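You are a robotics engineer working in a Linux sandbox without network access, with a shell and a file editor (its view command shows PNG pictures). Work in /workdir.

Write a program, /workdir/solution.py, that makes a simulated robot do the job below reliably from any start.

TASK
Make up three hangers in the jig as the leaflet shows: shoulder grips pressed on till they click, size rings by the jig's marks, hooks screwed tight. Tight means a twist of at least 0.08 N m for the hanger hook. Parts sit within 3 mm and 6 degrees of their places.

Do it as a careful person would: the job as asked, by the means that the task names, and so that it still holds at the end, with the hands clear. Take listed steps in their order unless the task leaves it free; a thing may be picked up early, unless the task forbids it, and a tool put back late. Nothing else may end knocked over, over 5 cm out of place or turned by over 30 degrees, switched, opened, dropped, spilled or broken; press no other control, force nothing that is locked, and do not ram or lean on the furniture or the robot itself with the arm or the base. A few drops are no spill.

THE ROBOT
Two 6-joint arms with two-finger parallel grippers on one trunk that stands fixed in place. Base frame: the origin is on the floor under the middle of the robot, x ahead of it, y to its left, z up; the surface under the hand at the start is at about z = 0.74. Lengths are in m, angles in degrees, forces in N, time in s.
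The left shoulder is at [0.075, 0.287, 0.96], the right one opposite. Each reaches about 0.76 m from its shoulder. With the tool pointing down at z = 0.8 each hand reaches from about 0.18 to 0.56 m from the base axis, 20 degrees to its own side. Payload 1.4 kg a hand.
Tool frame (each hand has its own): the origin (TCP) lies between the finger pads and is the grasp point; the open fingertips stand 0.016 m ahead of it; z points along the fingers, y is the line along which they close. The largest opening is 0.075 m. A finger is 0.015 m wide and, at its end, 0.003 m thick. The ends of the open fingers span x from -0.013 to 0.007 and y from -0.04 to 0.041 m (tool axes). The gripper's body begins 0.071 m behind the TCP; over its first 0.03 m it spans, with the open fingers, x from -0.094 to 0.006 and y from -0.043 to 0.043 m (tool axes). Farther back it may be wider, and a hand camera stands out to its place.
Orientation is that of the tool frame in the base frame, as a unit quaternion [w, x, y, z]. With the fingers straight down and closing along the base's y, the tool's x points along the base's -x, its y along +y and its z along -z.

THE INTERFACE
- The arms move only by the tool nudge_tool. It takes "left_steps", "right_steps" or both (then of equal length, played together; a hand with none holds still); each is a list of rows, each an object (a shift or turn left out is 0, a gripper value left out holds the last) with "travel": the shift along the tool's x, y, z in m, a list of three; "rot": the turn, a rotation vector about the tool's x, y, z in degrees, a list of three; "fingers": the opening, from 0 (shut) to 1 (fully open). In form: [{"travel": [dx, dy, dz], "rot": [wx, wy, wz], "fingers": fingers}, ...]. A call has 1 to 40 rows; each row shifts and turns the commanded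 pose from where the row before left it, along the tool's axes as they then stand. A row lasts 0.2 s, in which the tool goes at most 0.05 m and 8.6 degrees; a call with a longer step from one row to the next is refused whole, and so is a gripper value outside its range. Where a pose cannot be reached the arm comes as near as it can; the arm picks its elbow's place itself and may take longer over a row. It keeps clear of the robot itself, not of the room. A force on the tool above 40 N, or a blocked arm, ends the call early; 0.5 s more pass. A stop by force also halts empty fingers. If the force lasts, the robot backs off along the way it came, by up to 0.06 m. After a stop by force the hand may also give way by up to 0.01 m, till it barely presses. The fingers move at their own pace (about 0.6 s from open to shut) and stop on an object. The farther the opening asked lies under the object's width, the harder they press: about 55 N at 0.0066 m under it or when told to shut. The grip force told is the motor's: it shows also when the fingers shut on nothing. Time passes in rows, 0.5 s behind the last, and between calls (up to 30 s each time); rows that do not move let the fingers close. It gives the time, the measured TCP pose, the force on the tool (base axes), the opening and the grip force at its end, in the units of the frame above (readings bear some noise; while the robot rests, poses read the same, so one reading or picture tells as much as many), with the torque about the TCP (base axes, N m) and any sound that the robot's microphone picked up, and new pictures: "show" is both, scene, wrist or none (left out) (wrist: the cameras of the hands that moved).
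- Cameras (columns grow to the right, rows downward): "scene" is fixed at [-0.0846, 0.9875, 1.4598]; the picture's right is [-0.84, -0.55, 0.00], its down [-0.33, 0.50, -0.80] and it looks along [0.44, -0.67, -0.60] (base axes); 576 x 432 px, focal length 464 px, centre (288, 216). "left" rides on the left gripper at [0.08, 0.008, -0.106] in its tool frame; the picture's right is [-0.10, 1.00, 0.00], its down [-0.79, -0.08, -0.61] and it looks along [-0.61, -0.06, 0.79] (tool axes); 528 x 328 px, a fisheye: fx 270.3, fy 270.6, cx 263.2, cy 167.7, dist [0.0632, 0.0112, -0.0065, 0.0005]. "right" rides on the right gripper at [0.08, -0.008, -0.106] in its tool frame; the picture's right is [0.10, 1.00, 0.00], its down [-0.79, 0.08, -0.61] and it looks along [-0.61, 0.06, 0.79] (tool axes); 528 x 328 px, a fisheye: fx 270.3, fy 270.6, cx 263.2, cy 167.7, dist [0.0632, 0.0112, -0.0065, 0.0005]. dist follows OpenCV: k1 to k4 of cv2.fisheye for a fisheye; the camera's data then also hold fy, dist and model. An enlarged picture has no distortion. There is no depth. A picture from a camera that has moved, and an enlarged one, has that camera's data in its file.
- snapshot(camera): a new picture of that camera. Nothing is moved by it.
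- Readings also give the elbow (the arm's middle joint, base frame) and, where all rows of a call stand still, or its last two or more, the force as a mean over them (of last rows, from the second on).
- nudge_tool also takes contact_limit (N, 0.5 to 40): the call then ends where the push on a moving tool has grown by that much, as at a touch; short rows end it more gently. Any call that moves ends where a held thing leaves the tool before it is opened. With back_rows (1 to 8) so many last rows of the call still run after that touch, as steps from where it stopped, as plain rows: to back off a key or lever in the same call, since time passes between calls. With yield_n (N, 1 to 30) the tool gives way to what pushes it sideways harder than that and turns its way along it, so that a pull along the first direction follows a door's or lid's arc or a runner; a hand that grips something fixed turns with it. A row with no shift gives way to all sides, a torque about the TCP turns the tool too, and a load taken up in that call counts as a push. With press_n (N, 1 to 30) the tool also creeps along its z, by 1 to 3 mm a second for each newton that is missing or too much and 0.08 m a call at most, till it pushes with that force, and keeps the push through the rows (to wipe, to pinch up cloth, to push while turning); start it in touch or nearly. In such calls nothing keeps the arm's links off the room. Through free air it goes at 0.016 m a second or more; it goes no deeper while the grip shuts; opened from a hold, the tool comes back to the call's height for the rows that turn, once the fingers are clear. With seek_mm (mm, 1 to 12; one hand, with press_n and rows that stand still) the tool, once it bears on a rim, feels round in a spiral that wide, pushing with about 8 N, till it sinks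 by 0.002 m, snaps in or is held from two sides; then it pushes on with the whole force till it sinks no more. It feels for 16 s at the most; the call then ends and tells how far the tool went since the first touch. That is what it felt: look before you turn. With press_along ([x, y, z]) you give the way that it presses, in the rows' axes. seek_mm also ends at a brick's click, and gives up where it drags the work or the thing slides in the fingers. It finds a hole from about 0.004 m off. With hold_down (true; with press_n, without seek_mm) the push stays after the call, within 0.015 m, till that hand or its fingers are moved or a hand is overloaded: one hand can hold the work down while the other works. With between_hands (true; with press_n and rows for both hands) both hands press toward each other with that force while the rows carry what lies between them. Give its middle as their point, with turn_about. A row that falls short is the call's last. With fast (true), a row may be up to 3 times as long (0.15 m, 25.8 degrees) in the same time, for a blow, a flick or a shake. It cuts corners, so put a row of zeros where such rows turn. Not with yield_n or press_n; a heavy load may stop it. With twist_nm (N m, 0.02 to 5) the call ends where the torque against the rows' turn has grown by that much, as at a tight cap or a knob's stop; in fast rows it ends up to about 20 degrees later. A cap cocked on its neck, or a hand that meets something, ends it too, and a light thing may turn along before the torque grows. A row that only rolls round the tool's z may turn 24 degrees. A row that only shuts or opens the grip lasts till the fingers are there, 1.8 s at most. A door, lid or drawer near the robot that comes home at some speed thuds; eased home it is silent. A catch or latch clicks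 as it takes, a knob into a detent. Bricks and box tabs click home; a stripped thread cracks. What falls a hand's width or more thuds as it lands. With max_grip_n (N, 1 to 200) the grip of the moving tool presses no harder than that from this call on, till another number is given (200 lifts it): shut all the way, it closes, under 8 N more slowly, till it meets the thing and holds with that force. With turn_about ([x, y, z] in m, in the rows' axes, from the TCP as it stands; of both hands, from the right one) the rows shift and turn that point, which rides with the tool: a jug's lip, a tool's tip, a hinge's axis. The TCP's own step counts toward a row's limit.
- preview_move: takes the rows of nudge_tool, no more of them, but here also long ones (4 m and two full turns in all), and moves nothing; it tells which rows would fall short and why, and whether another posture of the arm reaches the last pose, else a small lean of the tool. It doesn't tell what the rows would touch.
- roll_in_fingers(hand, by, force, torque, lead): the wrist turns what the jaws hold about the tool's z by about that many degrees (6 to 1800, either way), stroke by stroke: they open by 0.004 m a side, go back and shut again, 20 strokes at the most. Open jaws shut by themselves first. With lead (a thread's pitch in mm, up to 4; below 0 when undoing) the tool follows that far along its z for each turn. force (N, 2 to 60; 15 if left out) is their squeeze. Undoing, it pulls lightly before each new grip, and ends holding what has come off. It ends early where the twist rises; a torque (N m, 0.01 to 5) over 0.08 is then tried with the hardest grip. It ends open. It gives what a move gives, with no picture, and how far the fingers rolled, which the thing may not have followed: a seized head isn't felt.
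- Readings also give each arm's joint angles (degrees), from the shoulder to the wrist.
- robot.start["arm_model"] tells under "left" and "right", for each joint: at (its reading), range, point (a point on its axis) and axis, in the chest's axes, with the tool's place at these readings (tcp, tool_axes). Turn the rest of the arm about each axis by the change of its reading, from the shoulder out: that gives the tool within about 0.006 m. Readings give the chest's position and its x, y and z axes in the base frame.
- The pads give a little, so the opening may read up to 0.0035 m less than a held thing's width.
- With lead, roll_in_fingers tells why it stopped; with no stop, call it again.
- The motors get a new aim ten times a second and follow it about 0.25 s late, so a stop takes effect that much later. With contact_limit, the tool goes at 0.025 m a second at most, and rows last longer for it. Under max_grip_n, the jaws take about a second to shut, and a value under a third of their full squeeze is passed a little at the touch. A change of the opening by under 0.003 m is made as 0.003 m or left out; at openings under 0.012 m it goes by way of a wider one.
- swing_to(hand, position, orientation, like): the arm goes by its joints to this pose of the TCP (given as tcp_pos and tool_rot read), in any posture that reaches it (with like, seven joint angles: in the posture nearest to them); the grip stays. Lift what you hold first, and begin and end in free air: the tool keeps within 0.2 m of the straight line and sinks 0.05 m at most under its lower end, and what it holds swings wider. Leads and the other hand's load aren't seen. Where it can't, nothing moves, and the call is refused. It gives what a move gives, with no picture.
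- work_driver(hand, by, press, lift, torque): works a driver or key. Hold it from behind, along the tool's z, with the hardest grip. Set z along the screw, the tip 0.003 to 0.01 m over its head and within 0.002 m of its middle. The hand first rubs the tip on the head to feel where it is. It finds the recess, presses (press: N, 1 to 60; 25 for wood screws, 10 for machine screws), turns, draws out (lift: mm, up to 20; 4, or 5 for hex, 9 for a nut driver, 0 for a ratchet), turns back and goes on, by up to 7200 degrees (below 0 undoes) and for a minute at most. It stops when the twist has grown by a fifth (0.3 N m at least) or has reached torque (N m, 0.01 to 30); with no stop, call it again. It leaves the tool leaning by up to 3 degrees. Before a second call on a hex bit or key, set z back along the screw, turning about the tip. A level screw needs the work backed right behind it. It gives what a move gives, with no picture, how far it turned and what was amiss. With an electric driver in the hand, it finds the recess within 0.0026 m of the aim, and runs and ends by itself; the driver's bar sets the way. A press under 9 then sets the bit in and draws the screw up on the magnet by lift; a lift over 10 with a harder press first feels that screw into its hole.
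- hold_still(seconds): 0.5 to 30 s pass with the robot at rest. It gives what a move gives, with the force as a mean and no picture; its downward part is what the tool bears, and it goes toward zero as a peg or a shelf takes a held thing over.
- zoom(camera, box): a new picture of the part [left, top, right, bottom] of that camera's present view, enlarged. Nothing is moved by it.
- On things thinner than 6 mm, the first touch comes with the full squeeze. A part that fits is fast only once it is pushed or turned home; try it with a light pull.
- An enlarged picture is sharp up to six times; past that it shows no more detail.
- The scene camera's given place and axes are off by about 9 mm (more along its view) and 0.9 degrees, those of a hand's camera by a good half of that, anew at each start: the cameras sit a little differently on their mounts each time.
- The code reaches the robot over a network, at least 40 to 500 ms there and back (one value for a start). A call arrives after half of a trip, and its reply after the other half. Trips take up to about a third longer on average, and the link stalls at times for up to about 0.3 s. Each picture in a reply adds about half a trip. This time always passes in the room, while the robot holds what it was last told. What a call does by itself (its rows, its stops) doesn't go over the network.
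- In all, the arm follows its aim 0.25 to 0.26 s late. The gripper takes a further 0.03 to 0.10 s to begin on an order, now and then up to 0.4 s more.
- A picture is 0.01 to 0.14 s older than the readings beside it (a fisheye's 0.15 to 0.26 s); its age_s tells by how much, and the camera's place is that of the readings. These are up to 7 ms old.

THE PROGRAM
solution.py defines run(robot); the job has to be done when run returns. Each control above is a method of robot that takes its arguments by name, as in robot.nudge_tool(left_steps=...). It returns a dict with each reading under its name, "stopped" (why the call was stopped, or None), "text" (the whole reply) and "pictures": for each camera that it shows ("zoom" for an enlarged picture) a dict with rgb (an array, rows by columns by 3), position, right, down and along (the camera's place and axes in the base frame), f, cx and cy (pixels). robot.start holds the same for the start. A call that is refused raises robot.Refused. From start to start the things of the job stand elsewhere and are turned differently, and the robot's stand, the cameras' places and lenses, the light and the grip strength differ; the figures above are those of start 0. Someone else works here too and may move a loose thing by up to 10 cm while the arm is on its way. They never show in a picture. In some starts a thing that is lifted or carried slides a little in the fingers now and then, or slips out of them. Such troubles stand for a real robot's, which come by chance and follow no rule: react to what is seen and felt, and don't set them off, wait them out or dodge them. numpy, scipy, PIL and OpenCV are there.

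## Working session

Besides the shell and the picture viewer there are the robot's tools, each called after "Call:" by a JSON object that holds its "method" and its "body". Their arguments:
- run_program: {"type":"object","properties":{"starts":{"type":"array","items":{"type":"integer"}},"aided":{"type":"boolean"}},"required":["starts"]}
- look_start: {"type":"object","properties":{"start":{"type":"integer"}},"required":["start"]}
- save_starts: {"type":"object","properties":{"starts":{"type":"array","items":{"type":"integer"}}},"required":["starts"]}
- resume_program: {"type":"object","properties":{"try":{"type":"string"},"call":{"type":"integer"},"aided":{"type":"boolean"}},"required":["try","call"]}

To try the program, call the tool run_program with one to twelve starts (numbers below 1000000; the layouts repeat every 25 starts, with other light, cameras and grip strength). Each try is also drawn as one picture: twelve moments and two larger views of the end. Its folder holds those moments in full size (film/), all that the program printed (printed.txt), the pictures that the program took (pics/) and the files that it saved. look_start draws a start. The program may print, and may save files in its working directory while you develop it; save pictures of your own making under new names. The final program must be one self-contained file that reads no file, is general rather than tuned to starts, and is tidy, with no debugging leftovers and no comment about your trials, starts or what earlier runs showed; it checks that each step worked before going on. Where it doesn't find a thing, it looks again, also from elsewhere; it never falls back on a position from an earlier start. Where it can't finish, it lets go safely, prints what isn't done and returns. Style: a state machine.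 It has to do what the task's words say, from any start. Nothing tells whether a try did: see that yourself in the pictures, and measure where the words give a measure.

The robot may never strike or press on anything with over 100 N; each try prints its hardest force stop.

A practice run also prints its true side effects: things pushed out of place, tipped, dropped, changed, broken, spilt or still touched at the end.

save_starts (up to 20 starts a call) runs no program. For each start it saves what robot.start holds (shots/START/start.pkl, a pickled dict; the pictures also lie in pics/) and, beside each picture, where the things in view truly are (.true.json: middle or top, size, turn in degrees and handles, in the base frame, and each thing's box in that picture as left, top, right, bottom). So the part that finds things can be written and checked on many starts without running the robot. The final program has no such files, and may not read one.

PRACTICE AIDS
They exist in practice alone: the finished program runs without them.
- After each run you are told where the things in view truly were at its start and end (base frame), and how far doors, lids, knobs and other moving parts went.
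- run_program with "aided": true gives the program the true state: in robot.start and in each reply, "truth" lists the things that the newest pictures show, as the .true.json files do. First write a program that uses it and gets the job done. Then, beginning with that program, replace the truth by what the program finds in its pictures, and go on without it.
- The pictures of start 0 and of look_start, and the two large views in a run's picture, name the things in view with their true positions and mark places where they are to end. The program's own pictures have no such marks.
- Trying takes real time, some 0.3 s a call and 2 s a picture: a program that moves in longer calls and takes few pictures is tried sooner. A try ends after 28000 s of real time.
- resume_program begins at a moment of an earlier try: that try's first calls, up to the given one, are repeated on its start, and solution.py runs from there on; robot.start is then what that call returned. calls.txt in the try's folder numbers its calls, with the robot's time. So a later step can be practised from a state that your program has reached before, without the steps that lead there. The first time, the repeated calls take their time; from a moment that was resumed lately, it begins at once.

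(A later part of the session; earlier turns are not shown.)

```bash
cd /workdir && cat src/i_handling.py
```

```text
# ---------------------------------------------------------------- taking and putting

def take(cell, arm, thing, grasp):
    """Comes down on a thing by sight, grips it and lifts it."""
    cell.park(cell.other(arm))
    arm.fingers(grasp.width + FINGER_ROOM)
    cell.travel(arm, arm.joints(backed(thing.pose @ grasp.pose, HOVER + 0.02 * (thing.kind == 'hook'))))
    for doubt, height in ((6, 14 * MM), (2, 5 * MM), (1, 0.0)):
        if not sight(cell, arm, thing, doubt, doubt, focus(thing, thing.pose @ grasp.pose)):
            raise Trouble(f'the {thing.kind} is not where it was', thing)
        arm.glide(backed(thing.pose @ grasp.pose, height))
        arm.relax()
    arm.settle(thing.pose @ grasp.pose, np.ones(6))
    off_centre = step_between(thing.pose @ grasp.pose, arm.tool)
    arm.fingers(0)
    arm.rest()
    NOTE('gripped', arm, thing, off_centre)
    if abs(arm.gap - grasp.width + 1.3 * MM) > min(3 * MM, grasp.width / 3):
        raise Trouble(f'the fingers did not get the {thing.kind}', thing)
    arm.load, arm.held_gap = thing, arm.gap
    arm.hold = inverse(grasp.pose @ from_step(off_centre * [1, 0, 1, 0, 1, 0]))
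    arm.glide(raised(arm.tool, HOVER))
    arm.relax()
    sight_load(cell, arm)


def let_go(arm, room=FINGER_ROOM):
    """Opens the fingers and draws them clear."""
    arm.load = None
    arm.fingers(arm.gap + room)
    arm.glide(backed(arm.tool, HOVER), 0.25)
    arm.relax()


def hover_over(cell, arm, pose):
    """Brings the load to a centimetre over a pose, with looks at jig and load; tells whether the load was seen."""
    cell.park(cell.other(arm))
    for height in (28 * MM, 11 * MM):
        cell.travel(arm, arm.joints(raised(pose @ inverse(arm.hold), height)))
        register(cell, arm)
        seen = sight_load(cell, arm)
    return seen


def put_down(cell, arm, spot):
    """Sets the load on the table."""
    thing = arm.load
    hover_over(cell, arm, spot.pose)
    tool, point = spot.pose @ inverse(arm.hold), carry(arm.hold, thing.shape.middle)
    arm.line_up(tool, np.array([2, 2, 1, 0.7, 0.7, 2]), point)
    arm.lower(point, carry(tool, point)[2] - 3 * MM)
    landed, thing.pose = thing.pose, shift(z=TABLE) @ thing.stance
    thing.slide_to(landed)
    let_go(arm)
    if not sight(cell, arm, thing, 3, 3, focus(thing, tool)):
        raise Trouble(f'the {thing.kind} did not stay where it was put', thing)


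def eyes_on(cell, arm, point):
    """This arm, and the other one too if it can bring its camera to see a point from the side."""
    helper, own_ray = cell.other(arm), point - (arm.tool @ arm.camera)[:3, 3]
    if not cell.move_to_side_view(helper, point + np.array([[0, 0, 2], [0, 0, 8]]) * MM, own_ray):
        return [arm]
    register(cell, helper)
    return [arm, helper]


def height_over(thing, pose):
    """How high (mm) a thing stands over a pose; endless if it is beside it."""
    offset = carry(inverse(pose), thing.pose[:3, 3])
    return offset[2] / MM if np.linalg.norm(offset[:2]) < 3.5 * MM else np.inf


def seen_height(cell, arm, thing, spot):
    """How high (mm) the camera, from where it is, shows a part over its spot; endless if it is not seen there."""
    pose = thing.pose
    try:
        turn = rz(heading(spot.pose[:3, :3].T @ pose[:3, 0]))
        home = sight_at_spot(cell, [arm], thing, spot, turn, (0.7, 0.7, 2, 1, 1, 5))
        NOTE('depth', thing, home)
        return height_over(thing, home)
    except Unseen:
        return np.inf
    finally:
        thing.pose = pose


def aim_load(cell, eyes, spot, height, tolerance):
    """Lines the load up by sight, so that lowering brings it to this height over its spot. Gives the spot as seen."""
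    arm = eyes[0]
    for attempt in range(4):
        home = sight_at_spot(cell, eyes, arm.load, spot)
        goal, point = raised(home, height) @ inverse(arm.hold), arm.hold[:3, 3]
        NOTE('miss', arm, goal, point)
        if attempt == 3 or (attempt and (abs(arm.landing_miss(goal, point)) < 1.5 * tolerance).all()):
            return home
        arm.line_up(goal, tolerance, point)


def lower_in(cell, eyes, spot):
    """Lowers the load into its spot and tells whether it went in; if not, it is lifted out again."""
    arm, (stages, release, _, _) = eyes[0], FITTINGS[eyes[0].load.kind]
    for touch, tolerance, depth in stages:
        home = aim_load(cell, eyes, spot, touch * MM, np.array(tolerance))
        arm.lower(arm.hold[:3, 3], home[2, 3] + depth * MM)
    for next_height in (depth - 2, stages[0][0] + 10):
        with contextlib.suppress(Unseen):
            home = sight_at_spot(cell, eyes, arm.load, spot)
        NOTE('depth', arm.load, home)
        if height_over(arm.load, home) < (touch + release) / 2:
            return True
        arm.lower(arm.hold[:3, 3], home[2, 3] + next_height * MM)
    return False


def set_on(cell, arm, spot):
    """Sets the load on the thing that takes it, watched from two sides, and lets go."""
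    thing = arm.load
    stages, _, rest, room = FITTINGS[thing.kind]
    entry = raised(spot.pose, stages[0][0] * MM)
    if not hover_over(cell, arm, entry):
        raise Trouble(f'the {thing.kind} does not sit well in the fingers')
    eyes = eyes_on(cell, arm, entry[:3, 3] + [0, 0, 0.03 * (thing.kind == 'bar')])
    if not any(lower_in(cell, eyes, spot) for _ in range(3)):
        raise Trouble(f'the {thing.kind} does not go on')
    offset = rz(heading(spot.pose[:3, :3].T @ thing.pose[:3, 0])) @ shift(z=rest * MM)
    let_go(arm, room * MM)
    home = sight_at_spot(cell, eyes, thing, spot, offset, (1, 1, 3, 2, 2, 2))
    NOTE('depth', thing, home)
    if height_over(thing, home) > rest + 4.5:
        raise Trouble(f'the {thing.kind} did not stay in its spot')


# ---------------------------------------------------------------- pressing a grip on

CLICK_FORCE, MOST_FORCE, MOST_DEFLECTION = 16, 22, 7.3


def pressing_pose(top, azimuth, tilt, lean):
    """The tool pose, its lowest fingertip point and the force per newton downward that press on a grip's top."""
    tool, outward = aimed(azimuth, tilt), rz(azimuth)[:3, 0]
    tip = FINGER_TIP[carry(tool, FINGER_TIP)[:, 2].argmin()]
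    return shift(*(top - outward * lean * 6 * MM - carry(tool, tip))) @ tool, tip, outward * lean - [0, 0, 1]


def plan_pressing(cell, grip, top):
    """The arm, and the arguments of `pressing_pose`, with which the soft joints give least."""
    choices, costs = [], []
    for arm, turn, tilt, lean in itertools.product(cell.arms, range(-60, 61, 20), range(-10, 61, 10), (0, 0.15, 0.3, 0.45)):
        way = heading(top - arm_base(arm.hand)) + turn, tilt, lean
        tool, tip, force = pressing_pose(top, *way)
        cost = tool_costs(arm, tool) + (lean / 0.5) ** 2 + (tilt / 60) ** 2 + 0.3 * arm.parked
        if np.isfinite(cost):
            choices.append((arm, way, tool))
            costs.append(cost + (abs(arm.deflection(arm.joints(tool), force * CLICK_FORCE, tip)).max() / 7) ** 4)
    for arm, way, tool in [choices[k] for k in cheapest(np.array(costs) * cell.random.uniform(1, 1.1, len(costs)), 100)]:
        if hand_is_free(cell, arm, tool, 0.0, grip):
            return arm, way
    raise Trouble('no arm can press on the grip')


def press(cell, grip, spot):
    """Presses on a grip that stands in its notch with the shut fingertips, harder and harder. Gives the arm used."""
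    top, standing = np.array([0, 0, GRIP_HEIGHT]), shift(z=FITTINGS['grip'].rest * MM)
    arm, way = plan_pressing(cell, grip, carry(spot.pose @ standing, top))
    cell.park(cell.other(arm))
    arm.fingers(0)
    cell.travel(arm, arm.joints(raised(pressing_pose(carry(spot.pose @ standing, top), *way)[0], 25 * MM)))
    register(cell, arm)
    home = sight_at_spot(cell, [arm], grip, spot, standing, (1, 1, 2, 2, 2, 2))
    tool, tip, force = pressing_pose(carry(grip.pose, top), *way)
    arm.glide(raised(tool, 11 * MM))
    arm.line_up(tool, np.array([0.7, 1, 1, 3, 3, 3]), tip)
    arm.heard = ''
    arm.lower(tip, carry(tool, tip)[2] - 4 * MM)
    with contextlib.suppress(Trouble):
        for newtons in range(4, MOST_FORCE + 1, 3):
            push = arm.deflection(arm.q, force * newtons, tip)
            if arm.heard or abs(push).max() > MOST_DEFLECTION:
                break
            arm.drive([arm.q + push], 0.5, dwell=2)
            NOTE('press', arm, newtons, push, carry(inverse(home) @ arm.tool, tip))
        for _ in range(3):
            if not arm.heard:
                arm.lean_on(force * MOST_FORCE, tip, 1.6)
                NOTE('press', arm, 0, push, carry(inverse(home) @ arm.tool, tip))
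    if arm.synced:
        arm.relax()
    else:
        arm.sync(1.5)
    arm.glide(raised(arm.tool, HOVER))
    arm.relax()
    return arm


def press_home(cell, grip, spot):
    """Presses a grip till it clicks; one that stays silent through three presses must be seen to be home already."""
    for _ in range(3):
        arm = press(cell, grip, spot)
        if arm.heard:
            return
    if seen_height(cell, arm, grip, spot) > 0.7:
        raise Trouble('the grip did not click home')


# ---------------------------------------------------------------- screwing a hook on

STROKE, SHORTEST_STROKE, MOST_STROKES = 180, 35, 16


def screwing_pose(apex, ahead, turn):
    """The tool pose with this way of the fingers that pinches the top of a loop which has this heading."""
    closing, pose = unit(np.cross(ahead, rz(turn)[:3, 0])), shift(*apex)
    pose[:3, :3] = np.c_[np.cross(closing, ahead), closing, ahead]
    return pose @ shift(*-PAD)


def plan_screwing(cell, hook, apex):
    """The arm, the most upright way of its fingers, and the heading at which its strokes end."""
    choices, costs = [], []
    for arm, turn, tilt, end in itertools.product(cell.arms, range(-40, 41, 20), range(0, 66, 5), (62, 72, 82)):
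        azimuth = heading(apex - arm_base(arm.hand)) + turn
        ahead, turns = aimed(azimuth, tilt)[:3, 2], azimuth + end + np.linspace(0, STROKE + SHORTEST_STROKE, 9)
        tools = np.array([screwing_pose(apex, ahead, turn) for turn in turns])
        choices.append((arm, ahead, turns[0], tools))
        costs.append(strain(arm.model.rough_joints(tools)).max() + (tilt / 35) ** 2)
    for arm, ahead, end, tools in [choices[k] for k in cheapest(np.array(costs), 60)]:
        if all(hand_is_free(cell, arm, tool, 24 * MM, hook) for tool in tools):
            return arm, ahead, end
    raise Trouble('no arm can turn the hook')


def screw_tight(cell, hook, spot):
    """Turns a hook that stands on its stud by half turns, till it pries the pinching fingers apart or stays behind."""
    axis = shift(*spot.pose[:3, 3])
    spot, top = spot._replace(pose=axis), np.array([0, 0, LOOP_HEIGHT + LOOP_RADIUS])
    offset = shift(z=np.clip(hook.pose[2, 3] - axis[2, 3], 0, 4 * MM)) @ rz(heading(hook.pose[:3, 0]))
    arm, ahead, end = plan_screwing(cell, hook, carry(axis @ offset, top))
    back = ahead * (0.025 + LOOP_RADIUS * (1 + ahead[2]))

    def arc(point, first, last):
        return [arm.joints(screwing_pose(point, ahead, turn)) for turn in np.linspace(first, last, 2 + int(abs(last - first) / 10))]

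    cell.park(cell.other(arm))
    arm.fingers(24 * MM)
    at, pried, pinched = end + STROKE / 2, False, False
    cell.travel(arm, arm.joints(screwing_pose(carry(axis @ offset, top) - back, ahead, at)))
    for _ in range(MOST_STROKES):
        register(cell, arm)
        home = sight_at_spot(cell, [arm], hook, spot, offset, (0.7, 0.7, 1.5, 1, 1, 15))
        NOTE('depth', hook, home)
        height, turn = height_over(hook, home), heading(hook.pose[:3, 0])
        if height > 8:
            raise Trouble('the hook is off its stud')
        if height < 2.2 and (pried or pinched and wrap(turn - end, STROKE) > SHORTEST_STROKE - 5):
            return
        offset = shift(z=np.clip(height, 0, 4) * MM) @ rz(turn)
        apex, start = carry(axis @ offset, top) - [0, 0, MM], end + SHORTEST_STROKE + (turn - end - SHORTEST_STROKE) % STROKE
        arm.move(arc(apex - back, at, start))
        arm.glide(screwing_pose(apex, ahead, start))
        arm.settle(screwing_pose(apex, ahead, start), np.array([1, 1, 1.5, 2, 2, 2]), PAD, 5)
        arm.fingers(0, 14 / -ahead[2])
        arm.rest()
        for first, at in itertools.pairwise(np.linspace(start, end, 2 + int((start - end) / 24))):
            arm.move(arc(apex, first, at)[1:], 0.8, slack=9)
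            NOTE('turned', arm, at - end)
            pried, pinched = arm.gap > 8 * MM, arm.gap > 2.5 * MM
            if pried:
                break
        arm.relax()
        offset = offset @ rz(at - start + 15 * pried)
        arm.fingers(24 * MM)
        arm.glide(screwing_pose(apex - back, ahead, at))
        arm.move(arc(apex - back, at, end + STROKE / 2))
        arm.relax()
        at = end + STROKE / 2
    raise Trouble('the hook does not get tight')
```

```bash
cd /workdir && cat src/g_cell.py
```

```text
# ---------------------------------------------------------------- the work place, and ways through it

LEAFLET = box_shape(205, 380, -250, 250, 0, 275)
TRUNK = Shape([block(-200, 150, -480, 480, 780, 915), block(-20, 130, -380, 380, 915, 1010)])
WAY_MARGIN, TRUNK_MARGIN = 22 * MM, 8 * MM


def lifted(arm, q, height):
    """A posture above this one, drawn in toward the shoulder if the arm is too short for it."""
    tool = arm.model.tool(q)
    inward = unit(np.r_[(arm_base(arm.hand) - tool[:3, 3])[:2], 0])
    for back in (0, 0.03, 0.06):
        above = arm.model.rough_joints(shift(*inward * back) @ raised(tool, height))
        if np.isfinite(strain(above)):
            return above
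    return q - SHOULDER * height / 0.009


class Cell:
    """Both arms, all that is known of the things around them, and free ways among these."""

    def __init__(self, robot):
        self.robot, self.arms = robot, [Arm(robot, hand) for hand in SIDE]
        self.jig, self.things, self.random = None, [], np.random.default_rng(0)

    def of_kind(self, kind):
        return [thing for thing in self.things if thing.kind == kind]

    def other(self, arm):
        return self.arms[self.arms[0] is arm]

    def by_nearness(self, point):
        return sorted(self.arms, key=lambda arm: np.linalg.norm(point - arm_base(arm.hand)))

    def placed(self, ignore=()):
        return [(thing.shape, thing.pose) for thing in [self.jig, *self.things] if thing and thing not in ignore]

    def obstacles(self, ignore=()):
        return self.placed(ignore) + ([(LEAFLET, self.jig.pose)] if self.jig else [])

    def screens(self, ignore=()):
        """What may hide a thing from a camera."""
        return [arm.screen() for arm in self.arms] + self.placed(ignore)

    def clearance(self, arm, q, gap, ignore=(), alone=False, most=0.03):
        """How far the arm stays from everything in a posture; `alone` leaves out load, table and other arm."""
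        links = arm.model.links(q)
        moving = [(hand_shape(round(gap / MM)), links[-1])]
        obstacles = self.obstacles((*ignore, arm.load)) + [(TRUNK, arm.model.base_error())]
        least = most
        if not alone:
            moving += [(arm.load.shape, links[-1] @ arm.hold)] if arm.load else []
            obstacles += self.other(arm).body()
            least = min(carry(pose, shape.points)[:, 2].min() - TABLE for shape, pose in moving)
        least = min([least] + [separation(*part, *obstacle, most) for part in moving for obstacle in obstacles])
        least = min(least, separation(moving[0][0], forward(q, arm.hand), TRUNK, shift(TRUNK_MARGIN), most))
        joints = [link[:3, 3] for link in links[2:5]]
        forearm = np.vstack([np.linspace(a, b, 6) for a, b in zip(joints, joints[1:])])
        for shape, pose in obstacles + moving[1:]:
            least = min(least, shape.distance(carry(inverse(pose), forearm), most + 0.04) - 0.04)
        upper_arm = np.linspace(links[1][:3, 3], links[2][:3, 3], 8)
        for shape, pose in moving:
            least = min(least, shape.distance(carry(inverse(pose), upper_arm), most + 0.035) - 0.035)
        return least

    def _leg_is_free(self, arm, a, b, room_a, room_b):
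        """Whether the straight way between two postures keeps its distance, or gains it from a tight end."""
        count = int(abs(b - a).max() / 2.5) + 2
        for k in sorted(range(1, count), key=lambda k: -(k & -k)):
            need = min(WAY_MARGIN, room_a + (k - 1) * 2 * MM, room_b + (count - k - 1) * 2 * MM) - 1.5 * MM
            if self.clearance(arm, a + (b - a) * k / count, arm.gap) < need:
                return False
        return True

    def _way(self, arm, goal, samples):
        """The shortest free way through postures that lie above and about the straight one, or None."""
        random = self.random
        nodes = [arm.q, goal] + [lifted(arm, q, height) for q in (arm.q, goal) for height in (0.025, 0.05, 0.1, 0.16)]
        for _ in range(samples):
            blend = arm.q + (goal - arm.q) * np.clip(random.uniform(-0.2, 1.2) + random.normal(0, 0.2, 6), 0, 1)
            nodes.append(lifted(arm, blend, random.uniform(0, 0.22)) + random.normal(0, samples / 20, 6))
        nodes = np.clip(nodes, JOINT_LOW + 2, JOINT_HIGH - 2)
        nodes[:2] = arm.q, goal
        rooms = np.array([self.clearance(arm, q, arm.gap) for q in nodes])
        usable = rooms > np.where(np.arange(len(nodes)) < 10, min(rooms[:2]) - MM, WAY_MARGIN)
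        lengths = np.linalg.norm((nodes[:, None] - nodes) * [1, 1.5, 1, 0.5, 0.5, 0.4], axis=2) + 3
        lengths, free = np.where(np.outer(usable, usable), lengths, np.inf), set()
        for _ in range(3 * samples + 30):
            before, route = dijkstra(lengths, indices=1, return_predecessors=True)[1], [0]
            if before[0] < 0:
                break
            while route[-1] != 1:
                route.append(before[route[-1]])
            for leg in zip(route, route[1:]):
                if leg not in free and not self._leg_is_free(arm, *nodes[[*leg]], *rooms[[*leg]]):
                    lengths[leg] = lengths[leg[::-1]] = np.inf
                    break
                free.add(leg)
            else:
                return list(nodes[route[1:]])
        return None

    def travel(self, arm, goal):
        """Takes the arm to these joint readings by a free way."""
        if not np.isfinite(goal).all():
            raise Trouble(f'the {arm.hand} arm cannot reach that far')
        if not arm.synced:
            arm.sync()
        path = self._way(arm, goal, 0) or self._way(arm, goal, 60) or self._way(arm, goal, 250)
        if not path:
            raise Trouble(f'no free way for the {arm.hand} arm')
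        arm.move(path, 0.6 if arm.load else 1.0)
        arm.sync()

    def park(self, arm):
        if not arm.parked:
            self.travel(arm, PARKED)

    def move_to_vantage(self, arm, point, distance, steep=25, turn=0):
        """Takes the camera to where it sees a point about `steep` degrees off the vertical; tells whether it can."""
        self.park(self.other(arm))
        radial, poses, costs = heading(point - arm_base(arm.hand)), [], []
        for azimuth, slant, far in itertools.product(range(-60, 61, 15), range(-10, 71, 10), (0.85, 1, 1.2, 1.5, 2)):
            camera = aimed(radial + azimuth, slant - 23) @ arm.camera
            camera[:3, 3] = point - aimed(radial + azimuth, slant)[:3, 2] * distance * far
            poses.append(camera @ inverse(arm.camera))
            costs.append(((azimuth - turn) / 45) ** 2 + ((slant - steep) / 25) ** 2 + 8 * np.log(far) ** 2)
        joints = arm.model.rough_joints(np.array(poses))
        for k in cheapest(np.array(costs) + strain(joints), 40):
            if self.clearance(arm, joints[k], arm.gap) > 0.025:
                self.travel(arm, joints[k])
                return True
        return False

    def move_to_side_view(self, arm, points, across):
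        """Takes the camera to where it sees these points at an angle to a level direction; tells whether it can."""
        middle, poses, costs = points.mean(0), [], []
        for azimuth, dip, far, aside, under in itertools.product(range(0, 360, 12), (12, 22, 32, 45),
                                                                 (0.2, 0.26, 0.33, 0.42), (-25, 0, 25), (0, 25)):
            camera = aimed(azimuth + aside, 90 - dip - 23 - under) @ arm.camera
            camera[:3, 3] = middle - aimed(azimuth, 90 - dip)[:3, 2] * far
            poses.append(camera @ inverse(arm.camera))
            slant = angle_between(aimed(azimuth, 90 - dip)[:3, 2], across)
            costs.append(far / (np.sin(slant * DEG) ** 2 + 0.01) / 0.1 + dip / 30 + abs(aside) / 80 + under / 80)
        joints, other = arm.model.rough_joints(np.array(poses)), self.other(arm)
        screens = self.placed([other.load]) + other.body()
        for k in cheapest(np.array(costs) + strain(joints), 400):
            eye = (poses[k] @ arm.camera)[:3, 3]
            if (not any(shape.hides(carry(inverse(pose), eye), carry(inverse(pose), points), 0).any()
                        for shape, pose in screens) and self.clearance(arm, joints[k], arm.gap, most=0.06) > 0.05):
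                self.travel(arm, joints[k])
                return True
        return False


# ---------------------------------------------------------------- looking at known things

JIG_CORNERS = np.array([0.3, -0.5]), np.array([0.8, 0.6])
WORK_CORNERS = np.array([-0.27, -0.68]), np.array([0.21, 0.68])
# The play of what a part is set on, and of a part in the fingers (along the tool's axes).
PLAY = {'jig': np.zeros((6, 6)), 'holder': spread([1.5, 1.5, 0.4, 0.3, 0.3, 1]),
        'bar': spread([0.5, 0.7, 0.3, 0.1, 1.2, 0.3], shift(z=30 * MM))}
HOLD_PLAY = {'bar': [1.5, 0.5, 1.5, 1, 3, 1], 'grip': [1.5, 0.5, 1.5, 1, 3, 1],
             'ring': [1.5, 0.5, 1.5, 1, 3, 1], 'hook': [1.5, 0.7, 1.5, 2, 3, 2]}


def focus(thing, tool):
    """Where to look at a thing that a tool pose grasps: a bar is too long to be seen whole."""
    return tool[:3, 3] if thing.kind == 'bar' else thing.middle


def find(cell, arm, thing, doubt, point=None, radius=None, view=None, starts=(), rounds=5):
    """Fits a thing, near where it is taken to be, to a close look at it."""
    view = view or arm.look(thing.middle if point is None else point, radius or KINDS[thing.kind].radius)
    doubt = doubt + (0 if thing is arm.load else arm.model.doubt(arm.q, arm.trend, thing.pose))
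    fit = search_fit(thing, [view], thing.pose, doubt, cell.screens([thing]), starts, rounds)
    NOTE('fit', arm, thing, [view], fit)
    return fit


def register(cell, arm, starts=()):
    """Corrects the arm's calibration by a look at the jig; tells whether the jig was seen."""
    fit = find(cell, arm, cell.jig, PLAY['jig'], starts=starts, rounds=12)
    if fit.good:
        arm.model.learn(arm.q, arm.trend, cell.jig.pose, fit, PLAY['jig'])
    return fit.good


def sight(cell, arm, thing, slide, turn, point=None):
    """Finds a resting thing anew, and corrects the arm's calibration by it; tells whether it was seen."""
    doubt = thing.doubt(slide, turn)
    fit = find(cell, arm, thing, doubt, point)
    if fit.good:
        seen = inverse(arm.tool) @ fit.pose
        arm.model.learn(arm.q, arm.trend, thing.pose, fit, doubt)
        thing.slide_to(arm.tool @ seen)
    return fit.good


def sight_load(cell, arm):
    """Finds how the load sits in the fingers; tells whether it could."""
    thing = arm.load
    view = arm.look(focus(thing, arm.tool), KINDS[thing.kind].radius)
    for looseness in (1, 4):
        thing.pose = arm.tool @ arm.hold
        doubt = spread(np.multiply(HOLD_PLAY[thing.kind], looseness), inverse(arm.hold))
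        fit = find(cell, arm, thing, doubt, view=view)
        if fit.good and fit.surprise < 30:
            thing.pose, arm.hold = fit.pose, inverse(arm.tool) @ fit.pose
            return True
    return False


def sight_at_spot(cell, eyes, thing, spot, offset=None, doubt=(2, 2, 2, 2, 2, 2)):
    """Finds a thing together with what it goes on, from each of these arms' cameras. Gives the spot's pose as seen.

    The thing is the first arm's load, or else expected at an offset from the spot.
    Each further picture is shifted so that it shows the spot where the first one does.
    """
    anchor, views, seen = spot.anchor, [], None
    height, radius = {'bar': (0.04, 0.2), 'hook': (0.03, 0.07)}.get(thing.kind, (0.012, 0.05))
    point = carry(spot.pose, [0, 0, height])
    thing.pose = thing.pose if offset is None else spot.pose @ offset
    for eye in eyes:
        view = eye.look(point, radius)
        fit = find(cell, eye, anchor, PLAY[anchor.kind], view=view)
        if fit.good:
            moved = fit.pose @ inverse(anchor.pose)
            seen = moved if seen is None else seen
            view.pose = shift(*(carry(seen, spot.pose[:3, 3]) - carry(moved, spot.pose[:3, 3]))) @ view.pose
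            views.append(view)
    if not views:
        raise Unseen(f'the {anchor.kind} is not to be seen')
    thing.pose = thing.pose if offset is None else seen @ thing.pose
    screens = cell.screens([thing, anchor]) + [(anchor.shape, seen @ anchor.pose)]
    fit = search_fit(thing, views, thing.pose, spread(doubt), screens)
    NOTE('fit', eyes[0], thing, views, fit)
    if not fit.good:
        raise Unseen(f'the {thing.kind} is not to be seen at its spot', None if offset is None else thing)
    thing.pose = fit.pose
    if offset is None:
        eyes[0].hold = inverse(eyes[0].tool) @ fit.pose
    return seen @ spot.pose


# ---------------------------------------------------------------- looking for things

def look_for_jig(cell, arm):
    """Looks for the jig in the camera's whole view and ties the arm's calibration to it; tells whether it could."""
    view, screens = arm.look(), cell.screens([cell.jig])
    arm.tone = view.tone = table_tone(view, screens)
    for guess in resting_guesses(view, screens, 'jig', *JIG_CORNERS, 2):
        close = arm.look(guess.middle, 0.23)
        fit = search_fit(guess, [close], guess.pose, spread([25, 20, 20, 4, 4, 5]), screens, rounds=30)
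        NOTE('fit', arm, guess, [close], fit)
        if fit.good:
            cell.jig = cell.jig or Thing('jig', shift(*fit.pose[:2, 3], TABLE) @ rz(heading(fit.pose[:3, 0])))
            return register(cell, arm, [fit.pose])
    return False


def stands_alone(cell, thing):
    """Whether no known thing is where this one would be."""
    return all(shape.distance(carry(inverse(pose), [thing.middle]), 5 * MM) >= 5 * MM for shape, pose in cell.obstacles())


def confirmed(cell, arm, guess, poses, slide, turn):
    """The guess at whichever of these poses a close look bears out best, or None."""
    view, pairs = arm.look(guess.middle, 1.2 * guess.shape.radius + 0.02), []
    for pose in poses:
        thing = Thing(guess.kind, pose, guess.colour)
        pairs.append((find(cell, arm, thing, thing.doubt(slide, turn), view=view, rounds=1 if poses[1:] else 4), thing))
        if pairs[-1][0].support > 0.85 or max(fit.share for fit, _ in pairs) < 0.1:
            break
    fit, thing = max(pairs, key=lambda pair: pair[0].score)
    thing.slide_to(fit.pose)
    return thing if fit.good and fit.support > 0.68 and fit.share > 0.25 else None


def poses_to_try(guess, tumbled):
    """The poses that a thing may have that looks like this guess from afar."""
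    stances = KINDS[guess.kind].stances
    place, turns = guess.pose @ inverse(stances[0]), sorted(range(-180, 180, 15), key=abs)
    if guess.kind == 'hook':
        return [place @ rz(turn) @ stance for turn in turns[:3] for stance in HOOK_LYING]
    poses = [guess.pose @ rz(turn) for turn in (turns[:12] if guess.kind == 'grip' else [0])]
    if tumbled and guess.kind in ('grip', 'ring'):
        poses += [place @ rz(turn) @ stance for turn in turns for stance in stances[1:4]]
    return poses


def lacks(cell, kind, colour=None):
    """Whether fewer such things are known than the job has."""
    known = [thing for thing in cell.of_kind(kind) if colour in (None, thing.colour)]
    return len(known) < (1 if kind == 'ring' and colour else {'holder': 1, 'grip': 6}.get(kind, 3))


def look_for_parts(cell, arm, kinds, tumbled):
    """Adds what the camera's whole view shows of the things of these kinds that are still missing from the table."""
    view, corners = arm.look(), [corner + cell.jig.pose[:2, 3] for corner in WORK_CORNERS]
    for kind in kinds:
        screens = cell.screens() + [(LEAFLET, cell.jig.pose)]
        for guess in resting_guesses(view, screens, kind, *corners, 8) if lacks(cell, kind) else []:
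            if lacks(cell, kind, guess.colour) and stands_alone(cell, guess):
                thing = confirmed(cell, arm, guess, poses_to_try(guess, tumbled), 5, 15 if kind == 'grip' else 8)
                if thing and stands_alone(cell, thing):
                    cell.things.append(thing)


def look_at_spot(cell, arm, guess):
    """Adds a part, unless it is known, if the camera shows it where it is guessed; a hook may have any turn."""
    if lacks(cell, guess.kind, guess.colour) and not part_at(cell, guess.kind, guess.pose):
        poses = [guess.pose @ rz(turn) for turn in (range(0, 360, 45) if guess.kind == 'hook' else [0])]
        thing = confirmed(cell, arm, guess, poses, 2, 15 if guess.kind == 'hook' else 2)
        cell.things += [thing] if thing else []


def part_at(cell, kind, pose):
    """The part of this kind that is at the place of a pose, or None."""
    return next((part for part in cell.of_kind(kind) if np.linalg.norm(part.pose[:3, 3] - pose[:3, 3]) < 0.01), None)


def peg_feet(holder):
    return [holder.pose @ shift(peg, 0, HOLDER_HEIGHT) for peg in PEGS]
```

```bash
cd /workdir && cat src/h_planning.py
```

```text
# ---------------------------------------------------------------- grasps

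FINGER_TIP = np.array([(6.7, 0, 16), (-2.4, 0, 16), (-11.8, 0, 7.5), (-19.1, 0, -2.2), (7.3, 0, -12)]) * MM
PAD = np.array([-2, 0, 4]) * MM
HOVER, FINGER_ROOM = 34 * MM, 16 * MM
# A tool pose in the thing's frame, the width between the pads, and how unwelcome the grasp is
# for carrying the thing and for setting it in its place.
Grasp = collections.namedtuple('Grasp', 'pose width carrying setting')


def pinch(azimuth, tilt, tip_height, short=0.0):
    """A tool pose whose fingertips end at this height, with their pads about the z axis or short of it."""
    pose = aimed(0, tilt)
    pad = carry(pose, [1.5 * MM, 0, 11 * MM])
    return rz(azimuth) @ shift(-pad[0] - short, 0, tip_height - carry(pose, FINGER_TIP)[:, 2].min()) @ pose


def stud_pinch(azimuth, tilt):
    """A grasp of a lying bar's stud, with the fingers just clear of the wood. In the bar's frame."""
    pose = pinch(azimuth, tilt, 1.2 * MM)
    tip = carry(pose, FINGER_TIP)
    low = np.vstack([np.linspace(a, b, 20) for a, b in itertools.combinations(tip, 2)])
    nearest = low[low[:, 2] < 13 * MM, 0].max()
    return inverse(BAR_LYING) @ shift(BAR_LYING[0, 3] - BAR_HEIGHT - 3.5 * MM - nearest) @ pose


def wood_pinch(y, z, slope, tilt):
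    """A grasp across a lying bar at (y, z) in mm, leaning along the wood's slope. In the bar's frame."""
    middle = carry(BAR_LYING, np.array([0, y, z]) * MM)
    return inverse(BAR_LYING) @ shift(*middle[:2]) @ pinch(90 + slope, tilt, 2 * MM)


def side_pinch(shape, azimuth, tilt):
    """A grasp of a small part about its middle that serves when it has tumbled over."""
    return shift(*shape.middle) @ aimed(azimuth, tilt) @ shift(-1.5 * MM, 0, -13 * MM)


def lying_pinch(stance, angle, radius, turn, tilt):
    """A grasp of a lying hook with the very tips of the fingers, along the loop's radius that has this angle.

    About the loop's middle it spans the whole loop; out at the loop's radius it pinches the wire. In the hook's frame.
    """
    along = ry(-angle)[:3, 0]
    middle = carry(stance, [0, 0, LOOP_HEIGHT] + along * radius)
    return inverse(stance) @ shift(*middle[:2]) @ pinch(heading(stance[:3, :3] @ along) + turn, tilt, 0.0)


def loop_span(azimuth, tilt, slope):
    """A grasp across a hook's whole loop, with the pads on a diameter that has this slope."""
    return shift(z=LOOP_HEIGHT) @ ry(-slope) @ aimed(azimuth, tilt) @ shift(*-PAD)


def loop_pinch(azimuth, tilt):
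    """A grasp of a hook's wire from both faces of the loop, pointing at the loop's middle."""
    return shift(z=LOOP_HEIGHT) @ aimed(azimuth, tilt) @ shift(z=-LOOP_RADIUS) @ shift(*-PAD)


GRASPS = {
    'bar': [Grasp(stud_pinch(azimuth, tilt), 5 * MM, (tilt / 60) ** 2, ((tilt + 32) / 18) ** 2)
            for azimuth in (0, 180) for tilt in (-32, -26, -20, -10, 0, 15, 30)] +
           [Grasp(pinch(azimuth, tilt, BAR_HEIGHT + 4 * MM), 5 * MM, (tilt / 70) ** 2, 0.0)
            for azimuth in range(0, 360, 30) for tilt in (0, 15, 30, 45)] +
           [Grasp(wood_pinch(side * y, z, side * slope + turn, tilt), width * MM, (tilt / 60) ** 2 + y / 200, np.inf)
            for y, z, slope, width in ((45, 48.5, -23, 26), (105, 23, -23, 23.5), (155, 9.5, 0, 19))
            for side in (-1, 1) for turn in (0, 180) for tilt in (0, 18, 36)],
    'grip': [Grasp(pinch(azimuth, tilt, tip * MM), width * MM, (tilt / 60) ** 2, (tilt / 60) ** 2)
             for azimuth, tip, width in ((0, 9.5, 32), (90, 5, 20.5), (180, 9.5, 32), (270, 5, 20.5))
             for tilt in range(-20, 59, 6)] +
            [Grasp(pinch(azimuth, tilt, 9.5 * MM, 7 * MM), 32 * MM, 1.0, 1.0)
             for azimuth in (0, 180) for tilt in (46, 49, 52, 55)] +
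            [Grasp(side_pinch(GRIP, azimuth, tilt), width * MM, 1.0, 1.0)
             for azimuth, width in ((0, 32), (90, 20.5), (180, 32), (270, 20.5)) for tilt in range(60, 181, 30)],
    'ring': [Grasp(pinch(azimuth, tilt, 3 * MM), 19.5 * MM, (tilt / 60) ** 2, (tilt / 60) ** 2)
             for azimuth in range(0, 360, 20) for tilt in range(-18, 46, 9)] +
            [Grasp(side_pinch(RING, 0, tilt), 19.5 * MM, 1.0, 1.0) for tilt in (60, 75, 90, 105, 120)],
    'hook': [Grasp(loop_span(azimuth, tilt, slope), 47.5 * MM, (tilt / 90) ** 2, (tilt / 70) ** 2)
             for azimuth in (-90, 90) for tilt in range(-10, 61, 10) for slope in (0, 20, 40)] +
            [Grasp(loop_pinch(azimuth, tilt), 3.5 * MM, (tilt / 90) ** 2, (tilt / 70) ** 2 + 0.3)
             for azimuth in (0, 180) for tilt in range(-10, 61, 10)] +
            [Grasp(lying_pinch(stance, angle, 0.0, turn, tilt), 47.5 * MM, 1.0, ((34 - abs(tilt)) / 15) ** 2)
             for stance in HOOK_LYING for turn in (-90, 90) for angle in (0, 25) for tilt in (-34, -27, -10, 10, 30)] +
            [Grasp(lying_pinch(stance, angle, LOOP_RADIUS, turn, tilt), 3.5 * MM, 1.5, np.inf)
             for stance in HOOK_LYING for turn in (-90, 90) for angle in range(60, 181, 30) for tilt in (0, 20, 40)],
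}


def backed(tools, distance):
    """Tool poses drawn back as steeply upward as the pads allow."""
    closing, out = tools[..., :3, 1], np.array(tools)
    out[..., :3, 3] += unit([0, 0, 1] - closing[..., 2:] * closing) * distance
    return out


# ---------------------------------------------------------------- where parts go

# A pose for a part, the thing that it is set on there (None for the table), and how unwelcome it is to wait there.
Spot = collections.namedtuple('Spot', 'pose anchor cost')
# How a part is set on, in mm over its spot: each stage lines it up at one height, within a tolerance (mm, degrees),
# and lowers it to another. Then the heights at which it is let go and comes to rest, and how far the fingers open.
Fitting = collections.namedtuple('Fitting', 'stages release rest room')
FITTINGS = {'bar': Fitting([(21, (1, 1, 1, 0.5, 1, 0.5), 13), (4, (4, 1, 1, 0.5, 2, 1), -2)], 0, 0, 16),
            'grip': Fitting([(8.6, (0.5, 0.5, 1, 1.5, 1.5, 1), 3)], 4.5, 1.5, 6),
            'ring': Fitting([(25, (0.25, 0.25, 1, 2, 2, 20), 13)], 13, 0, 16),
            'hook': Fitting([(11, (0.25, 0.25, 1, 1, 1, 10), 2)], 4, 4, 16)}
# How a part may wait on the table between two grasps, and how unwelcome that is.
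STANCES = {'bar': [(BAR_LYING, 0.0), (UPRIGHT, 0.3)], 'grip': [(UPRIGHT, 0.0)], 'ring': [(UPRIGHT, 0.0)],
           'hook': [(UPRIGHT, 0.8)]}
REGRASP_COST, MOST_SPOTS = 1.0, 1500


def table_spots(cell, thing, stances, margin=16 * MM):
    """A sample of the spots on the table at which the thing is clear of all else."""
    low, size, step = np.array([-0.245, -0.62]), np.array([0.5, 1.26]), 4 * MM
    free = np.pad(np.ones((size / step).astype(int) - 2, np.uint8), 1)
    for shape, pose in cell.obstacles([thing]):
        for solid in shape.solids:
            cells = (carry(inverse(cell.jig.pose) @ pose, solid.corners)[:, :2] - low) / step
            cv2.fillConvexPoly(free, cv2.convexHull(cells[:, ::-1].round().astype(np.int32)), 0)
    room = cv2.distanceTransform(free, cv2.DIST_L2, 3) * step
    places, choices = np.mgrid[-0.21:0.2:0.03, -0.57:0.58:0.03].reshape(2, -1).T, []
    for (stance, cost), turn in itertools.product(stances, range(0, 360, 15)):
        pose = rz(turn) @ stance
        cells = ((places[:, None] + carry(pose, thing.shape.points[::7])[:, :2] - low) / step).round().astype(int)
        cells = cells.clip(0, np.array(free.shape) - 1)
        choices += [(place, pose, cost + 0.3 * margin / least)
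                    for place, least in zip(places, room[cells[..., 0], cells[..., 1]].min(1)) if least > margin]
    choices = [choices[k] for k in cell.random.permutation(len(choices))[:MOST_SPOTS]]
    return [Spot(cell.jig.pose @ shift(*place) @ pose, None, cost) for place, pose, cost in choices]


def waiting_spots(cell, thing):
    """Where a part can wait between two grasps: on the table, or a hook on a bare peg of the holder."""
    stances = STANCES[thing.kind]
    if not any(stance is thing.stance for stance, _ in stances):
        stances = stances + [(thing.stance, 0.0)]
    pegs = [Spot(raised(foot, PEG_HEIGHT - THREAD_DEPTH - HOLDER_HEIGHT) @ rz(turn), holder, 0.3)
            for holder in cell.of_kind('holder') for foot in peg_feet(holder) for turn in range(0, 360, 15)
            if thing.kind == 'hook' and part_at(cell, 'hook', foot) in (None, thing)]
    return table_spots(cell, thing, stances) + pegs


def spots_as_held(cell, thing):
    """Spots on the table for a load just as it hangs in the fingers."""
    return table_spots(cell, thing, [(resting(thing.shape, thing.pose), 0.0)])


def tipping_spots(cell, thing):
    """Spots on the table at which a tumbled part, once let go, falls a quarter turn nearer to upright."""
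    up = thing.pose[:3, 2]
    axis = unit(np.cross(up, [0, 0, 1])) if abs(up[2]) < 0.5 else thing.pose[:3, 1]
    return table_spots(cell, thing, [(resting(thing.shape, from_step(np.r_[0, 0, 0, axis * 73 * DEG]) @ thing.pose), 0.0)])


def release_pose(kind, spot):
    return raised(spot.pose, FITTINGS[kind].release * MM) if spot.anchor else spot.pose


# ---------------------------------------------------------------- choosing arm and grasp

Transfer = collections.namedtuple('Transfer', 'thing arm grasp spot final')
HAND_CORNERS = Solid(hand_shape(40).corners).corners


def tool_costs(arm, tools):
    """The strain of working at each of an array of tool poses; infinite where the table is in the way."""
    heights = tools[..., 2, :3] @ HAND_CORNERS.T + tools[..., 2, 3:]
    heights -= np.where(HAND_CORNERS[:, 2] < -0.03, 6 * MM, -3 * MM)
    costs = np.maximum(*(strain(arm.model.rough_joints(backed(tools, height))) for height in (0, HOVER)))
    return np.where(heights.min(-1) > TABLE, costs, np.inf)


def hand_is_free(cell, arm, tool, gap, thing, margin=2.5 * MM):
    postures = [arm.model.joints(backed(tool, height)) for height in (2.5 * MM, HOVER)]
    return np.isfinite(postures).all() and all(cell.clearance(arm, q, gap, [thing], True) > margin for q in postures)


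def cheapest_route(costs, carrying, waiting, goal_count):
    """The best chain of up to three (pose, grasp, pose) links from the first pose to one of the next `goal_count`."""
    at_pose, steps, best = np.r_[0.0, np.full(len(costs) - 1, np.inf)], [], (np.inf, [])
    for _ in range(3):
        taking = at_pose[:, None] + costs
        leaving = taking.min(0) + carrying + costs
        ending = leaving[1:1 + goal_count]
        steps.append((taking.argmin(0), leaving.argmin(1)))
        if ending.min() < best[0]:
            goal, grasp = np.unravel_index(ending.argmin(), ending.shape)
            links = [(steps[-1][0][grasp], grasp, goal + 1)]
            for origins, grasps in steps[-2::-1]:
                grasp = grasps[links[0][0]]
                links.insert(0, (origins[grasp], grasp, links[0][0]))
            best = (ending.min(), links)
        at_pose = leaving.min(1) + waiting
    return best


def plan_route(cell, thing, goals, stops, failed):
    """The cost and the first transfer of the easiest way to bring a thing to one of the goals, by way of stops."""
    spots = [Spot(thing.pose, None, 0.0)] + goals + stops
    poses = np.array([release_pose(thing.kind, spot) for spot in spots])
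    waiting = np.array([np.inf] * (1 + len(goals)) + [stop.cost + REGRASP_COST for stop in stops])
    choices = list(itertools.product(cell.arms, GRASPS[thing.kind]))
    carrying, setting = np.array([(grasp.carrying, grasp.setting) for _, grasp in choices]).T
    costs = np.stack([tool_costs(arm, poses @ grasp.pose) for arm, grasp in choices], 1)
    for old in failed:
        costs[0] += [old.thing is thing and old.arm is arm
                     and np.linalg.norm(step_between(old.grasp.pose, grasp.pose)[3:]) < 15 * DEG for arm, grasp in choices]
    costs += np.where([[spot.anchor is not None] for spot in spots], setting, 0)
    checked = set()
    for _ in range(400):
        cost, links = cheapest_route(costs, carrying, waiting, len(goals))
        for at, choice in {(at, choice) for start, choice, end in links for at in (start, end)} - checked:
            checked.add((at, choice))
            arm, grasp = choices[choice]
            room = FITTINGS[thing.kind].room * MM if spots[at].anchor else FINGER_ROOM
            if not hand_is_free(cell, arm, poses[at] @ grasp.pose, grasp.width + room, thing):
                costs[at, choice] = np.inf
        if links and all(np.isfinite(costs[[start, end], choice]).all() for start, choice, end in links):
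            return cost, Transfer(thing, *choices[links[0][1]], spots[links[0][2]], len(links) == 1)
        if not links:
            break
    return np.inf, None


def next_transfer(cell, things, goals, failed):
    """Which of these things to move next toward the goals, and how; grasps like those that failed cost more."""
    for regrasp, most in ((False, 1.6), (True, np.inf)):
        routes = [plan_route(cell, thing, goals, waiting_spots(cell, thing) if regrasp else [], failed)
                  for thing in things]
        cost, transfer = min(routes, key=lambda route: route[0])
        if cost < most:
            return transfer
    for thing in [thing for thing in things if thing.kind in ('grip', 'ring') and thing.stance is not UPRIGHT]:
        _, transfer = plan_route(cell, thing, tipping_spots(cell, thing), spots_as_held(cell, thing), failed)
        if transfer:
            return transfer._replace(final=False)
    raise Trouble(f'no arm can bring a {things[0].kind} to its place')


def spot_for_load(cell, arm, spots):
    """The spot, of these, that suits the load best as it sits in the fingers; None if the arm can reach none."""
    thing = arm.load
    tools = np.array([release_pose(thing.kind, spot) for spot in spots]).reshape(-1, 4, 4) @ inverse(arm.hold)
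    for k in cheapest(tool_costs(arm, tools) + [spot.cost for spot in spots], 100):
        if hand_is_free(cell, arm, raised(tools[k], 2 * MM), arm.gap, thing, 0.0):
            return spots[k]
    return None
```

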